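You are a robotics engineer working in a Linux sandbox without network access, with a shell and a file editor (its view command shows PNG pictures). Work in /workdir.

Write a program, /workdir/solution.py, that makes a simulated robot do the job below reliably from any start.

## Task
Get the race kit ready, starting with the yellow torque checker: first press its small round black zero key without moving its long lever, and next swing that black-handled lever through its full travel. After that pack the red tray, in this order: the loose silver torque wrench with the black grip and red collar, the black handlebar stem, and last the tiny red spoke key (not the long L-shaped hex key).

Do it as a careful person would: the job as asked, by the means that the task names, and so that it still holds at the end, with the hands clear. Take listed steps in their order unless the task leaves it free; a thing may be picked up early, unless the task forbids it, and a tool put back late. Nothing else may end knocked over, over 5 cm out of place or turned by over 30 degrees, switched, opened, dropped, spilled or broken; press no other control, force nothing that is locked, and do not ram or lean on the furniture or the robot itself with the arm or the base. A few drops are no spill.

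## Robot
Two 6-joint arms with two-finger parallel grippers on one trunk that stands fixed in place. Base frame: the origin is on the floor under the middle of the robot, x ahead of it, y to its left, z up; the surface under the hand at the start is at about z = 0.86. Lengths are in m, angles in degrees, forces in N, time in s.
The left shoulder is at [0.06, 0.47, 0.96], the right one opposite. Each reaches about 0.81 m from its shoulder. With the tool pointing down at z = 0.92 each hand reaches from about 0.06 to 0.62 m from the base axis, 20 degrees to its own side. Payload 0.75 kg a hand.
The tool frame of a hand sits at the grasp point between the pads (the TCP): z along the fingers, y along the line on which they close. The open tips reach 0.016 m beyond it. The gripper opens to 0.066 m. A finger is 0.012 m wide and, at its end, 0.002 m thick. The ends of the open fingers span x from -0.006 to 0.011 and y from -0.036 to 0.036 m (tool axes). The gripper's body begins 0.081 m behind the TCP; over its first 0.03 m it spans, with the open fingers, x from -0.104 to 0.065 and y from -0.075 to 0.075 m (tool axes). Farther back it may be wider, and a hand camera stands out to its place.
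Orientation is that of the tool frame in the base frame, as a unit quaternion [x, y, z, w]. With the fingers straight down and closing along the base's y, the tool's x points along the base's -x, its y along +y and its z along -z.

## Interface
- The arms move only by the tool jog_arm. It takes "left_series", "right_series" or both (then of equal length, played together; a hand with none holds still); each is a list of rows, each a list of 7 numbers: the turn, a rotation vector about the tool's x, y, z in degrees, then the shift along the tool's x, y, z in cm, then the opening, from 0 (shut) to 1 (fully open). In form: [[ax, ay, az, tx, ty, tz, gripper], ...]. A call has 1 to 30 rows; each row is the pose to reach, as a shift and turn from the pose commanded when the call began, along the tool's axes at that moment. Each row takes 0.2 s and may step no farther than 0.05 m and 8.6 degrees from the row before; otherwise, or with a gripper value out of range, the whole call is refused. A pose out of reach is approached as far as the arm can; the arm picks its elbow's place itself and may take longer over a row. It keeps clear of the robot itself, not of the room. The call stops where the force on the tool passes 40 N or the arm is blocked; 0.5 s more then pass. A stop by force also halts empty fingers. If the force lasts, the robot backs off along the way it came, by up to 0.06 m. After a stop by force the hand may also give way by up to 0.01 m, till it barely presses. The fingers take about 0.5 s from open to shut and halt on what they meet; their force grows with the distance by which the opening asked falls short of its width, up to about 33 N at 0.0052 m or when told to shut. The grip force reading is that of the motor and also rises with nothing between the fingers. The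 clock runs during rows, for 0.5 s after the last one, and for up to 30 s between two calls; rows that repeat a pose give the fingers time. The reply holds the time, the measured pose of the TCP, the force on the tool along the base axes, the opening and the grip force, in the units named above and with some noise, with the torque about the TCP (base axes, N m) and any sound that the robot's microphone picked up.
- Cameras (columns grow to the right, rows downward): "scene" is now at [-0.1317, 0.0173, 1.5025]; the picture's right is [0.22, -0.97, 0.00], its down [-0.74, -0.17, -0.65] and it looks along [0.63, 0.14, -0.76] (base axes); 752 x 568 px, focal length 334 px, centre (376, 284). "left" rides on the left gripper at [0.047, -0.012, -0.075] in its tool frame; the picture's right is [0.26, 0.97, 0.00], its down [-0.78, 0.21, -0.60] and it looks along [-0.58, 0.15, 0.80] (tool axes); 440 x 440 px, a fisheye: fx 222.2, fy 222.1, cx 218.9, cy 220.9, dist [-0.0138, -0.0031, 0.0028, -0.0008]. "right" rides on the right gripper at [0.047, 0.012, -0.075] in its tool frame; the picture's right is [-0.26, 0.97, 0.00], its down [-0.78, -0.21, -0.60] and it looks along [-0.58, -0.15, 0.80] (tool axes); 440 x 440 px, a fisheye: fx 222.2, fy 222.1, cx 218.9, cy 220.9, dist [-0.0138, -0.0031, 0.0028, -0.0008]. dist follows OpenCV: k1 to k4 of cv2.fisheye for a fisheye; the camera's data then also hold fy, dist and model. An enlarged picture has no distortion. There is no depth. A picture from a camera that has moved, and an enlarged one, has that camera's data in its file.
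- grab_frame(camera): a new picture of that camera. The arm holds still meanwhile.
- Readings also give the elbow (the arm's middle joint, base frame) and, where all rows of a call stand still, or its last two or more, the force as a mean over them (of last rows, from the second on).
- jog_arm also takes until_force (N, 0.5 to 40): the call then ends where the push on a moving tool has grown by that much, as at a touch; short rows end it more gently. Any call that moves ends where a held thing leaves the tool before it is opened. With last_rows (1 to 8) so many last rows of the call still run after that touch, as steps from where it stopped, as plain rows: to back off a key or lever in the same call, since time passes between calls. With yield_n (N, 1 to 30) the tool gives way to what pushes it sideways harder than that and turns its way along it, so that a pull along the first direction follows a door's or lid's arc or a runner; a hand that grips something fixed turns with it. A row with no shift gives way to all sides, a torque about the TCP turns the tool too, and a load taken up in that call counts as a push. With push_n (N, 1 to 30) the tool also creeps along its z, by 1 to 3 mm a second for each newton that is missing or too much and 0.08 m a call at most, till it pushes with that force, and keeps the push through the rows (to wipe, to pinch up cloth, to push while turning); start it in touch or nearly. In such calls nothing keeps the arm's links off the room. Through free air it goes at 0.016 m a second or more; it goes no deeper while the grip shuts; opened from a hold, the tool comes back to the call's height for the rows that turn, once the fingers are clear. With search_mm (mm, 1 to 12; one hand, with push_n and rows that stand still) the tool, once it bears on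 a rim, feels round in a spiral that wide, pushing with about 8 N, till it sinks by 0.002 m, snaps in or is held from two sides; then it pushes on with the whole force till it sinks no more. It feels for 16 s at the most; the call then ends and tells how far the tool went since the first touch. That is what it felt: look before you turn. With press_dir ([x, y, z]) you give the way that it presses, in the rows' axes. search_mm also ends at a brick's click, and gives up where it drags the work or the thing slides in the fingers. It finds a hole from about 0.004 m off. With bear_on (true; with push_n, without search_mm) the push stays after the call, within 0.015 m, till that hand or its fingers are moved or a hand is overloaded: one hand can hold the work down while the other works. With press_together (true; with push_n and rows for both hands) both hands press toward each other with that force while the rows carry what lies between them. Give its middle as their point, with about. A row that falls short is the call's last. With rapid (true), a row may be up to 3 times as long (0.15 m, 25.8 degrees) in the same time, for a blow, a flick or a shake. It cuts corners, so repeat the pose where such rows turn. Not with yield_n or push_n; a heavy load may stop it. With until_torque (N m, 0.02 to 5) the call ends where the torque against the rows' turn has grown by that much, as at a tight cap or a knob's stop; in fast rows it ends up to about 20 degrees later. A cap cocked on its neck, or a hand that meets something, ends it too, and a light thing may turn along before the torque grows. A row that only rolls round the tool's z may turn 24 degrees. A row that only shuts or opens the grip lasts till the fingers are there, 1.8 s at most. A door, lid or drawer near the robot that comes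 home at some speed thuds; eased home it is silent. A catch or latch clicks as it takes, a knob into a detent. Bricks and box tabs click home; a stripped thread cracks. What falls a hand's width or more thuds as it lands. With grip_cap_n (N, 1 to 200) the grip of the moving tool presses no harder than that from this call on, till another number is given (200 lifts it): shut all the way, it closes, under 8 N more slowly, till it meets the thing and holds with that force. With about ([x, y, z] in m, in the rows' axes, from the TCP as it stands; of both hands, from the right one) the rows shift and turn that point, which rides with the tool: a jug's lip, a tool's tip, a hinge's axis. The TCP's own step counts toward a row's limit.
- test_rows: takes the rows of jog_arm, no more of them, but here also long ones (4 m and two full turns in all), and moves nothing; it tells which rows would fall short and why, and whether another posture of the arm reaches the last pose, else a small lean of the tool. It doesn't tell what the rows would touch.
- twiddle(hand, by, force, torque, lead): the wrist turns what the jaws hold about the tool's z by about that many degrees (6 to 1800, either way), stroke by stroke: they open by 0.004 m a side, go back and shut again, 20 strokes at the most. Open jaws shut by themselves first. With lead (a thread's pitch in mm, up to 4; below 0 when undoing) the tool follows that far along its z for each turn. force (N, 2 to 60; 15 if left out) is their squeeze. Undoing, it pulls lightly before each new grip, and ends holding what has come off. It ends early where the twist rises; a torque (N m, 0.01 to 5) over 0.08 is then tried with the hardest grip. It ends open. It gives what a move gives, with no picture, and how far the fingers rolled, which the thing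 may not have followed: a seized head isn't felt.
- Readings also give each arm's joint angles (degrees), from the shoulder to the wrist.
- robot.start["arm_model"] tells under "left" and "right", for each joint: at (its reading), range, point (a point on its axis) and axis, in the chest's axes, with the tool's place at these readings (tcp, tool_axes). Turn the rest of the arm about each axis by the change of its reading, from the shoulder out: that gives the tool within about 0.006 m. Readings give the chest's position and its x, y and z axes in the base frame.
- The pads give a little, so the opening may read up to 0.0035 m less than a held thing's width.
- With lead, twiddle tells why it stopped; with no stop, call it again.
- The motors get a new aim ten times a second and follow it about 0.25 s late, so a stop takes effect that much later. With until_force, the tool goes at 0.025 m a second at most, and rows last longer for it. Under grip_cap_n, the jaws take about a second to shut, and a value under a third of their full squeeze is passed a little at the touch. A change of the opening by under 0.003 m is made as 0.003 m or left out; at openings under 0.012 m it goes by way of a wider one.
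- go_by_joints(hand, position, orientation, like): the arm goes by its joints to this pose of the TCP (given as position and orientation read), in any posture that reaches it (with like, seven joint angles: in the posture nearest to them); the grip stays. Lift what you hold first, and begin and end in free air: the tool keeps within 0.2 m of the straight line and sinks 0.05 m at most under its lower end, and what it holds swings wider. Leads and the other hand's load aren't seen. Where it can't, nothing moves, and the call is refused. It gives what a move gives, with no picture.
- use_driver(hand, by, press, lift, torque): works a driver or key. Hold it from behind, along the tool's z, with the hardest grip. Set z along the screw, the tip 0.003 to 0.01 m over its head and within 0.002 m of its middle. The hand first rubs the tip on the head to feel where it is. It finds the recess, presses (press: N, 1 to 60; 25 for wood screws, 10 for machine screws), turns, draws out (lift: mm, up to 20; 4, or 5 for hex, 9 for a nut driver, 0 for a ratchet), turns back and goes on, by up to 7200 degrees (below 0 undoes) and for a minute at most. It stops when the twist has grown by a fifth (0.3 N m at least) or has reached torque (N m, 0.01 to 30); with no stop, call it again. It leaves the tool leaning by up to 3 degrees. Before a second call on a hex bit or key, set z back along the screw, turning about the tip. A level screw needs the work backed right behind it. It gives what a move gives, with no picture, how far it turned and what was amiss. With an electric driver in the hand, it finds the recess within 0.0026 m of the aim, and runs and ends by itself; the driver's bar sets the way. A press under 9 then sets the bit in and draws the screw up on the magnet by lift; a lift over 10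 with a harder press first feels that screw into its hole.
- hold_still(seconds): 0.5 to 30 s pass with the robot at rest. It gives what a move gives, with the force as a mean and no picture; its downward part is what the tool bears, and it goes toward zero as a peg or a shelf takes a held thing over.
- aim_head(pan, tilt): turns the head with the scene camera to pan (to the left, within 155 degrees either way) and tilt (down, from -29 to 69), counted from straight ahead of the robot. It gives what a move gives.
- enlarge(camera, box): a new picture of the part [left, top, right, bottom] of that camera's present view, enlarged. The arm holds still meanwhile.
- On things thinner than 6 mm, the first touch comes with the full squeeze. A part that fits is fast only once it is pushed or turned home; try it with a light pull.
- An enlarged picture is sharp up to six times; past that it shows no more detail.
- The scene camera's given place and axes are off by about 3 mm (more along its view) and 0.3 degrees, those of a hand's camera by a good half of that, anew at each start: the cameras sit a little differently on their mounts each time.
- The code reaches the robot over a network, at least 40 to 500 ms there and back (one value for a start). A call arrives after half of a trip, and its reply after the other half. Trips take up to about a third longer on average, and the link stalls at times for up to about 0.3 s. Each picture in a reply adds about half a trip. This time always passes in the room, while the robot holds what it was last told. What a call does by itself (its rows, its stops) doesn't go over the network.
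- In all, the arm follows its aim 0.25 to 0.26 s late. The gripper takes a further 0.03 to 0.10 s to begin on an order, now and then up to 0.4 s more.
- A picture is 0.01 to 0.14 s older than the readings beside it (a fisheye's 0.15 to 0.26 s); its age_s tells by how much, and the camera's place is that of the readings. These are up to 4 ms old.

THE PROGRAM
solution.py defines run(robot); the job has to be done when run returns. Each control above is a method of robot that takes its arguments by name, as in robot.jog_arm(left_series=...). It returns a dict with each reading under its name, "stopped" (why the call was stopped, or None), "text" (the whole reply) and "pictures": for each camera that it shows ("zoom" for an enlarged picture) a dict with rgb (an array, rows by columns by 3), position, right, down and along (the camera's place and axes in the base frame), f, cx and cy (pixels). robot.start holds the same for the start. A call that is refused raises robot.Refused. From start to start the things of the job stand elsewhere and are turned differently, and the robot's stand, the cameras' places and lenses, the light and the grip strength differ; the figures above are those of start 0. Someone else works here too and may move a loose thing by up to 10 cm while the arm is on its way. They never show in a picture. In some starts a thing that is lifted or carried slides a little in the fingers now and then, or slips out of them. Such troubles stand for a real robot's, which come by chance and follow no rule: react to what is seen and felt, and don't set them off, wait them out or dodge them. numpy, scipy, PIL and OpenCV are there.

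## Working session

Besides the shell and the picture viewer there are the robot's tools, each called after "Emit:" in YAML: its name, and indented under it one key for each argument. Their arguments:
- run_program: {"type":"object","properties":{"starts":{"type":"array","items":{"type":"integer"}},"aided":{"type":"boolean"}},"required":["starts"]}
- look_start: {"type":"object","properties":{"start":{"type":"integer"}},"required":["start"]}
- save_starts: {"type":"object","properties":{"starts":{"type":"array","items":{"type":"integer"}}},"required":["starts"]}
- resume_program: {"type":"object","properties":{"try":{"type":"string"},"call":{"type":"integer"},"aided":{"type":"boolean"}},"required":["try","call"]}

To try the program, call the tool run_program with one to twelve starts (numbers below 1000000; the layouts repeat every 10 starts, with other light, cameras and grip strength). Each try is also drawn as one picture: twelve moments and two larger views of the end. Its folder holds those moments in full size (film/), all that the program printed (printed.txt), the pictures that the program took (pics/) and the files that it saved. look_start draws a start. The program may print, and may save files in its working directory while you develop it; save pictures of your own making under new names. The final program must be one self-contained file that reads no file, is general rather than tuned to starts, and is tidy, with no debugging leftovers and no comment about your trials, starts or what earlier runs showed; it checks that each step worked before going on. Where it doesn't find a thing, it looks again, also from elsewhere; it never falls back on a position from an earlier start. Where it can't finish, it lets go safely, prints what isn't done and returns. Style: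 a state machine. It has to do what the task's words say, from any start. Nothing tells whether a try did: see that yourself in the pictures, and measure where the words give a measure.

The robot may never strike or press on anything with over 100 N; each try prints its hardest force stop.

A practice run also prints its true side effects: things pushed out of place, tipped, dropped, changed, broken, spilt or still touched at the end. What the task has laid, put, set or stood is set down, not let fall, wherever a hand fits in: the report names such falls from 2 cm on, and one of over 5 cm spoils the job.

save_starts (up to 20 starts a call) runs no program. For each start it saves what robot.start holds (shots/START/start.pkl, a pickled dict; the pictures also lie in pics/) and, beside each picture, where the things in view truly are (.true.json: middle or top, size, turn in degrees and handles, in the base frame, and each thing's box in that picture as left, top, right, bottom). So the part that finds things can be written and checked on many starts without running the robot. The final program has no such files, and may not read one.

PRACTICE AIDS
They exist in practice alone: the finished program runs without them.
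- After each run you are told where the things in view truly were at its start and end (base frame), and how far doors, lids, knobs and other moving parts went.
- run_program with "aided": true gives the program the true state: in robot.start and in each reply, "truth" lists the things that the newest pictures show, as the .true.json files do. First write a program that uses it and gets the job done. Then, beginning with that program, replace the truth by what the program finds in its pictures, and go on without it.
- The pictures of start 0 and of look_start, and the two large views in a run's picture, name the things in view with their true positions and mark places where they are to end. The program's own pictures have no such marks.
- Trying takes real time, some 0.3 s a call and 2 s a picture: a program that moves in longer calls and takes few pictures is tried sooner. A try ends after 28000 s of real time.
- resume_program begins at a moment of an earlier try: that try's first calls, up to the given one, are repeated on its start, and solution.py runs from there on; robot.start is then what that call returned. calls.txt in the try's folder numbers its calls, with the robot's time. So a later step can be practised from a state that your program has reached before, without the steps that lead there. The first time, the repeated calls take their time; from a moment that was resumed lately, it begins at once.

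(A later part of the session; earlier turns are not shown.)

```bash
cd /workdir; cat src/60_job.py; cat dev/devtools.py; cat dev/build.sh
```

```text
# ---------------------------------------------------------------- the job

LEVER_TRAVEL = rad(30)
LEVER_HOLD = frame([0, -0.238, 0.085], pointing_down(rad(90), rad(27), rad(-30)))
BENCH_AREA = ((0.19, -0.50), (0.72, 0.50))
GOOD_MATCH = 0.5


class State(Enum):
    PREPARE = auto()
    SURVEY = auto()
    PRESS_ZERO = auto()
    SWING_LEVER = auto()
    APPROACH = auto()
    GRASP = auto()
    CARRY = auto()
    SET_DOWN = auto()
    RECOVER = auto()
    FINISH = auto()


class Job:
    """The state machine. Each state is a method that returns the next state."""

    def __init__(self, robot):
        self.robot = robot
        self.arms = [Arm(robot, hand) for hand in HANDS]
        self.scene = self.sight = self.grain_map = None
        self.places = {}
        self.zeroed = self.swung = False
        self.packed = set()
        self.item = self.plan = self.held = None
        self.troubles = 0

    def run(self):
        state = State.PREPARE
        while state is not None:
            try:
                state = getattr(self, state.name.lower())()
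            except Trouble as trouble:
                print(f"{state.name.lower()}: {trouble}")
                self.troubles += 1
                if self.troubles > 6:
                    return
                state = State.RECOVER

    # ------------------------------------------------------------ seeing

    def others(self, *left_out):
        return [(shape, pose) for shape, pose in self.places.items() if shape not in left_out]

    def space(self, *left_out):
        return Space(self.others(*left_out), self.grain_map, self.scene.eye)

    def enlarged(self, points, margin=0.0):
        """An enlargement by the head camera of where some points appear."""
        pixels = self.scene.project(np.vstack([np.array(points) - margin, np.array(points) + margin]))
        corners = np.clip([pixels.min(0), pixels.max(0)], 0, np.array(self.scene.rgb.shape[1::-1]) - 1)
        return Camera(self.robot.enlarge(camera="scene", box=[int(v) for v in corners.ravel()])["pictures"]["zoom"])

    def confirm(self, shape, sight, *left_out):
        """Correct a thing's place by a closer sight of it. Returns how far its parts have shifted."""
        before = self.places[shape]
        match = fit(shape, before, [sight], self.others(shape, *left_out), (0, 1) if shape is SPOKE_KEY else (0, 1, 5))
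        if merit(match) < GOOD_MATCH * 0.8:
            raise Trouble(f"the {shape.name} is not where it was")
        self.places[shape] = match[0]
        return np.linalg.norm(apply(match[0], shape.corners) - apply(before, shape.corners), axis=1).max()

    def lever_angle(self, arm, guess):
        """How far the lever has swung, as the head camera sees it past the hand."""
        checker = self.places[CHECKER_AT_REST]
        guessed = checker @ lying(0, 0, -guess, 0)
        sight = Sight([self.enlarged(apply(guessed, LEVER.corners), 0.03)])
        pose = fit(LEVER, guessed, [sight], [(CHECKER, checker), (Gripper(arm.gap), arm.pose)], (5,), checker)[0]
        return -heading(inverse(checker) @ pose)

    # ------------------------------------------------------------ moving

    def go(self, arm, goal, load=None):
        """Travel to a pose over the known things; load is the outline of what the hand holds."""
        outline = np.vstack([Gripper(arm.gap).outline] + ([] if load is None else [load]))
        space = self.space(*([] if load is None else [self.item.shape])) if self.places else None
        for step in (0.03, 0.015, 0.015):
            path = route(arm.linkage, arm.pose, goal, outline, space) if space else arm.linkage.arc(arm.pose, goal)
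            if arm.follow(paced(path, step), relax=True):
                return
            if load is not None:
                self.check_hold(arm)
        raise Trouble(f"the {arm.hand} arm does not get through")

    def park(self, arm):
        goal = frame([0.22, 0.5 * arm.side, 1.12], pointing_down(0))
        if np.linalg.norm(offset(arm.pose, goal)[:3]) > 0.04:
            self.go(arm, goal)

    def calibrate(self, arm):
        """Show the hand camera the bench from several poses until its true pose is known."""
        for x, y, z, yaw, pitch in ((0.27, 0.33, 1.06, 20, 5), (0.30, 0.28, 1.03, -90, 10), (0.33, 0.10, 1.05, -30, 15),
                                    (0.30, 0.22, 1.03, 0, 0), (0.36, 0.25, 1.04, -50, 10), (0.26, 0.30, 1.02, -20, 15)):
            if arm.calibration.views < 3:
                self.go(arm, frame([x, y * arm.side, z], pointing_down(rad(yaw * arm.side), rad(pitch))))
                arm.look(self.grain_map)
        self.park(arm)
        if arm.calibration.views < 2:
            raise Trouble(f"the {arm.hand} hand cannot find itself over the bench")

    def nearer_arm(self, point):
        return min(self.arms, key=lambda arm: np.linalg.norm(point - arm.linkage.shoulder))

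    def check_hold(self, arm):
        if arm.gap < 0.5 * self.item.width:
            self.held = None
            raise Trouble(f"the {self.item.shape.name} is not in the fingers")

    # ------------------------------------------------------------ states

    def prepare(self):
        self.robot.aim_head(pan=0, tilt=48)
        self.scene = Camera(self.robot.grab_frame(camera="scene")["pictures"]["scene"])
        return State.SURVEY

    def survey(self):
        """With both hands out of the way, find everything and pick the next step."""
        for arm in self.arms:
            self.park(arm)
        tiles = [self.enlarged([[x, y + dy, BENCH] for x in (0.18, 0.78) for dy in (-0.18, 0.18)]) for y in (0, -0.33, 0.33)]
        self.sight, self.grain_map = Sight(tiles), GrainMap(tiles)
        self.places = {}
        for shape in (CHECKER_AT_REST, TRAY, WRENCH, STEM, SPOKE_KEY):
            match = find(shape, self.sight, self.others(), *BENCH_AREA)
            if merit(match) > GOOD_MATCH:
                self.places[shape] = match[0]
        space = self.space(WRENCH, STEM, SPOKE_KEY)
        for shape in {WRENCH, STEM, SPOKE_KEY} & set(self.places):
            pose = self.places[shape]
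            pose[2, 3] = space.floor(apply(pose, shape.outline)).mean()
            self.places[shape] = fit(shape, pose, [self.sight], self.others(shape), (0, 1) if shape is SPOKE_KEY else (0, 1, 5))[0]
        for arm in self.arms:
            self.calibrate(arm)
        if not self.zeroed:
            return State.PRESS_ZERO
        if not self.swung:
            return State.SWING_LEVER
        self.item = next((item for item in ITEMS if item.shape not in self.packed), None)
        return State.APPROACH if self.item else State.FINISH

    def press_zero(self):
        """Press the zero key with shut fingers that lean away from the lever, until it has clicked."""
        arm = self.nearer_arm(spot(self.places[CHECKER_AT_REST], ZERO_KEY.middle))
        axes = pointing_down(rad(-40 * arm.side), rad(28))
        on_key = frame(ZERO_KEY.middle + 0.005 * UP - axes @ [FINGER_MIDDLE, 0, FINGER_TIP], axes)
        arm.grip(0)
        self.go(arm, shifted(self.places[CHECKER_AT_REST] @ on_key, 0.06 * UP))
        self.confirm(CHECKER_AT_REST, arm.look(self.grain_map))
        touch = self.places[CHECKER_AT_REST] @ on_key
        for height in (0.035, 0.018, 0.008):
            arm.move(shifted(touch, height * UP))
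        light, pushes_since_click = arm.force[2], 0
        for _ in range(14):
            went = arm.move(shifted(arm.pose, -0.003 * UP))
            self.zeroed |= "click" in arm.reply.get("heard", "")
            pushes_since_click += self.zeroed
            if not went or pushes_since_click > 2 or arm.force[2] - light > 28:
                break
        arm.move(shifted(touch, 0.06 * UP), relax=True)
        if not self.zeroed:
            raise Trouble("the zero key did not click")
        return State.SWING_LEVER

    def swing_lever(self):
        """Take the sprung lever by its handle, draw it round to its stop and ease it back."""
        checker = self.places[CHECKER_AT_REST]
        hold = checker @ LEVER_HOLD
        arm = self.nearer_arm(hold[:3, 3])

        def turned():
            x, y, _ = spot(inverse(checker), arm.pose[:3, 3])
            return np.arctan2(-x, -y)

        def draw(step):
            """Carry the hand round the pivot, giving way to forces along the lever and upright."""
            pose = arm.pose
            along = (pose[:3, 3] - checker[:3, 3]) * [1, 1, 0]
            along /= np.linalg.norm(along)
            give = 0.0002 * (arm.force @ along) * along + 0.0004 * arm.force[2] * UP
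            arm.follow([checker @ lying(0, 0, -step * share, 0) @ inverse(checker) @ shifted(pose, give * share)
                        for share in (0.25, 0.5, 0.75, 1)])

        self.go(arm, shifted(hold, -0.07 * hold[:3, 2]))
        arm.grip(FULL_GAP)
        arm.look(self.grain_map)
        for distance in (0.03, 0.01, 0):
            arm.move(shifted(hold, -distance * hold[:3, 2]))
        arm.grip(0)
        if not 0.015 < arm.gap < 0.028:
            raise Trouble("the lever's handle is not in the fingers")
        for _ in range(12):
            if turned() < LEVER_TRAVEL - rad(5):
                draw(rad(3.5))
        angle = self.lever_angle(arm, turned())
        for _ in range(8):
            before = angle
            draw(np.clip(LEVER_TRAVEL + rad(0.2) - angle, rad(0.6), rad(1.5)))
            angle = self.lever_angle(arm, turned())
            if angle > LEVER_TRAVEL - rad(0.2) or LEVER_TRAVEL - rad(1) < angle < before + rad(0.2):
                break
        self.swung = angle > LEVER_TRAVEL - rad(1)
        for _ in range(14):
            if turned() > rad(0.7):
                draw(-min(turned(), rad(4)))
        arm.grip(FULL_GAP)
        arm.move(shifted(hold, -0.07 * hold[:3, 2]), relax=True)
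        if not self.swung:
            raise Trouble(f"the lever went only {np.degrees(angle):.0f} degrees")
        return State.SURVEY

    def approach(self):
        """Choose arm, grip and goal for the next thing, and go over it."""
        shape = self.item.shape
        if shape not in self.places:
            raise Trouble(f"the {shape.name} is not to be seen")
        self.plan = plan_move(self.item, self.places[shape], self.arms, self.space(shape), self.item is not ITEMS[-1])
        if self.plan is None:
            raise Trouble(f"no hand can take the {shape.name} where it lies")
        for arm in self.arms:
            if arm is not self.plan.arm:
                self.park(arm)
        self.plan.arm.grip(self.plan.opening)
        self.go(self.plan.arm, shifted(self.plan.tool, self.plan.way_in))
        return State.GRASP

    def grasp(self):
        """Close in on the thing, looking again on the way, then take and lift it."""
        plan, arm, shape = self.plan, self.plan.arm, self.item.shape
        grip = inverse(plan.lies) @ plan.tool
        for share in (0.5, 0.18):
            if self.confirm(shape, arm.look(self.grain_map)) > 0.012:
                return State.APPROACH
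            arm.move(shifted(self.places[shape] @ grip, share * plan.way_in))
        tool = self.places[shape] @ grip
        arm.move(shifted(tool, 0.06 * plan.way_in))
        if arm.settle(tool, 0.0015, 3) > 0.008:
            raise Trouble(f"the fingers do not get round the {shape.name}")
        arm.grip(0)
        self.check_hold(arm)
        self.held = inverse(arm.pose) @ self.places[shape]
        self.held[1, 3] = inverse(grip)[1, 3]
        self.held[:3, :3] = grip[:3, :3].T
        arm.move(shifted(tool, plan.way_out), relax=True)
        self.check_hold(arm)
        return State.CARRY

    def carry(self):
        """See how the thing sits in the fingers and where it can go, and bring it over that spot."""
        plan, arm, shape = self.plan, self.plan.arm, self.item.shape
        near = arm.look(self.grain_map)
        self.check_hold(arm)
        far = Sight([self.enlarged(apply(arm.pose @ self.held, shape.corners), 0.03)])
        pose = fit(shape, arm.pose @ self.held, [near, far], self.others(shape), (0, 2, 4), arm.pose)[0]
        self.held = inverse(arm.pose) @ pose
        hover = shifted(plan.goal @ inverse(self.held), HOVER * UP)
        if np.linalg.norm(offset(arm.pose, hover)[:2]) < 0.012:
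            return State.SET_DOWN
        self.go(arm, hover, apply(self.held, shape.outline))
        return State.CARRY

    def set_down(self):
        """Lower the thing till it rests, let go and draw back."""
        plan, arm, shape = self.plan, self.plan.arm, self.item.shape
        tool = plan.goal @ inverse(self.held)
        for height in (0.04, 0.015, 0.004):
            arm.move(shifted(tool, height * UP))
            self.check_hold(arm)
        for _ in range(5):
            before = arm.pose[2, 3]
            arm.move(shifted(arm.pose, -0.004 * UP))
            if before - arm.pose[2, 3] < 0.0012 and arm.pose[2, 3] < tool[2, 3] + 0.004:
                break
        self.check_hold(arm)
        self.places[shape] = plan.goal
        arm.grip(self.item.release)
        self.held = None
        if not plan.relay:
            self.packed.add(shape)
        clear = shifted(arm.pose, -0.02 * arm.pose[:3, 2])
        arm.follow(straight(arm.pose, clear, 0.01) + straight(clear, shifted(clear, 0.06 * UP), 0.015), relax=True)
        return State.SURVEY

    def recover(self):
        for arm in self.arms:
            if arm.pose[2, 3] < BENCH + 0.09:
                arm.grip(max(arm.gap + 0.015, 0.05))
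                arm.move(shifted(arm.pose, -0.06 * arm.pose[:3, 2]), relax=True)
        return State.SURVEY

    def finish(self):
        for arm in self.arms:
            self.park(arm)
        return None


def run(robot):
    Job(robot).run()


import pickle, sys, time, traceback
np.set_printoptions(suppress=True,linewidth=250,precision=1)
LOG=[]
import re
def note(*a): LOG.append(re.sub(r' +',' ',' '.join(str(x) for x in a)).replace('[ ','[').replace(' ]',']').replace('/follow','').replace('torque ',''))
class Rec:
    """dev only: records every call"""
    def __init__(s,robot): s.robot=robot; s.start=robot.start; s.Refused=robot.Refused; s.log=[]; s.tag=None; s.truth={}; s.clock=0
    def __getattr__(s,n):
        def f(**k):
            r=getattr(s.robot,n)(**k); s.log.append((n,s.tag,k,r,None)); s.clock=r.get('clock',s.clock)
            for t in r.get('truth',[]): s.truth[t['name']]=t
            return r
        return f
    def save(s):
        for n,t,k,r,_ in s.log:
            for p in r.get('pictures',{}).values():
                if not isinstance(p['rgb'],bytes): p['rgb']=cv2.imencode('.webp',p['rgb'],[cv2.IMWRITE_WEBP_QUALITY,101])[1].tobytes() if 0 else None
        pickle.dump((s.start,s.log),open('log.pkl','wb')); open('log.txt','w').write('\n'.join(LOG)+'\n')
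REC=None
def where(d=2):
    f=sys._getframe(d); out=[]
    while f and f.f_code.co_name not in('run',):
        if not f.f_code.co_name.startswith(('<','_w')): out.append(f.f_code.co_name)
        f=f.f_back
    return '/'.join(out[::-1])
def _wrap_play(orig):
    def _wplay(a,commands,**o):
        goal=commands[-1]; p0=a.pose; ok=orig(a,commands,**o); r=a.reply; l=offset(goal,a.read); p=a.pose
        now={n.split()[-1]:t['now'] for n,t in ((t['name'],t) for t in r.get('truth',[])) if t.get('now')}
        note('#%d t%.0f'%(len(REC.log),r['clock']),where(),a.hand[0],'n%d'%len(commands),'pos',p[:3,3]*1e3,'lag',l[:3]*1e3,'F',a.force,'gap %.1f'%(a.gap*1e3),'spare %.0f'%(a.linkage.joints(a.read)[1]*1e3),'' if ok else 'STOP '+str(r['stopped'] or [k for k in r if 'reach' in k])[:110],r.get('heard',''),now or '')
        return ok
    return _wplay
Arm._play=_wrap_play(Arm._play)
def _wrap_follow(orig):
    def _wfollow(a,path,relax=False):
        ok=orig(a,path,relax); e=offset(path[-1],a.pose); note(LOG.pop().replace(' lag ',' err %s lag '%(e[:3]*1e3))); return ok
    return _wfollow
Arm.follow=_wrap_follow(Arm.follow)
def _wrap_place(orig):
    def _wplace(c,camera,read,free,gm):
        b=c.true(read); ok=orig(c,camera,read,free,gm); d=offset(b,c.true(read))
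        note('#%d   look'%len(REC.log),'matched' if ok else 'NO MATCH','shift',d[:3]*1e3,np.degrees(d[3:])); return ok
    return _wplace
Calibration.place=_wrap_place(Calibration.place)
NAMES={'torque wrench':'torque wrench','stem':'stem','spoke key':'spoke key','red tray':'red race tray'}
def tell(kind,shape,before,res):
    p,q,v=res; t=REC.truth.get(NAMES.get(shape.name)); s=''
    if t: s='truth err %s yaw %s tilt %s'%((spot(p,shape.middle)-t['centre'])*1e3,t.get('yaw'),t.get('tilt'))
    d='' if before is None else 'moved %s %s'%(offset(before,p)[:3]*1e3,np.degrees(offset(before,p)[3:]))
    note('#%d   %s'%(len(REC.log),kind),shape.name,p[:3,3]*1e3,'yaw %.1f tilt %.1f q%.2f v%.2f'%(np.degrees(heading(p)),np.degrees(np.arccos(min(p[2,2],1))),q,v),d,s)
_fit,_find=fit,find
def fit(shape,pose,*a,**k):
    r=_fit(shape,pose,*a,**k)
    if 'find' not in where(): tell('fit',shape,pose,r)
    return r
def find(shape,*a,**k):
    r=_find(shape,*a,**k); tell('find',shape,None,r); return r
_plan_move=plan_move
def plan_move(item,pose,arms,sp,*a,**k):
    pl=_plan_move(item,pose,arms,sp,*a,**k)
    if pl is None: note('NO PLAN'); return pl
    a=pl.arm; t=pl.tool; put=pl.goal@inverse(pl.lies)@t
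    note('#%d PLAN'%len(REC.log) if REC else '',item.shape.name,a.hand,'relay' if pl.relay else 'tray','cost %.1f'%pl.cost,'tilt%.0f roll%.0f'%(np.degrees(np.arccos(-t[2,2])),np.degrees(np.arcsin(t[2,1]))),'open %.0f'%(pl.opening*1e3),'spare %.0f/%.0f -> %.0f/%.0f'%tuple(1e3*a.linkage.spare(x) for x in(t,shifted(t,pl.way_out),put,shifted(put,HOVER*UP))),'room %.0f'%(1e3*sp.swept(t,Gripper(pl.opening).outline,pl.way_in)),'goal',(pl.goal[:2,3]*1e3).round(),'%.0f'%np.degrees(heading(pl.goal)),'tcp',(spot(inverse(pl.lies),t[:3,3])*1e3).round())
    return pl
_print=print
def print(*a,**k):
    if REC: note('PRINT',*a)
    _print(*a,**k)
def overlay(cam,things,rgb=None,sc=1):
    im=cv2.resize(cam.rgb if rgb is None else rgb,None,fx=sc,fy=sc,interpolation=cv2.INTER_CUBIC)
    for shape,pose in things:
        for part in shape.parts:
            P=apply(pose,part.corners); r=P-cam.eye; f=(r[:,:2]/-np.minimum(r[:,2:],-.005)).astype(np.float32); h=cv2.convexHull(f,returnPoints=False)[:,0]
            Q=np.vstack([np.linspace(P[a],P[b],8) for a,b in zip(h,np.roll(h,-1))])
            if ((Q-cam.eye)@cam.pose[:3,2]).min()<=0 and cam.fisheye is None: continue
            cv2.polylines(im,[np.round(((np.clip(cam.project(Q),-5000,5000)+.5)*sc-.5)*16).astype(np.int32)],True,(0,255,0),1,cv2.LINE_AA,4)
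    return im
def savergb(f,im): cv2.imwrite(f,np.ascontiguousarray(im[...,::-1]))
_run=run
def run(robot):
    global REC
    REC=Rec(robot); t0=time.process_time()
    try: _run(REC)
    except Exception: note(traceback.format_exc()); print(traceback.format_exc()[-600:])
    finally: note('cpu %.0f'%(time.process_time()-t0)); REC.save()
#!/bin/bash
cd /workdir
if [ "$1" = final ]; then cat src/*.py > solution.py; else cat src/*.py dev/devtools.py > solution.py; fi
python3 -c "import solution" && wc -l solution.py
```

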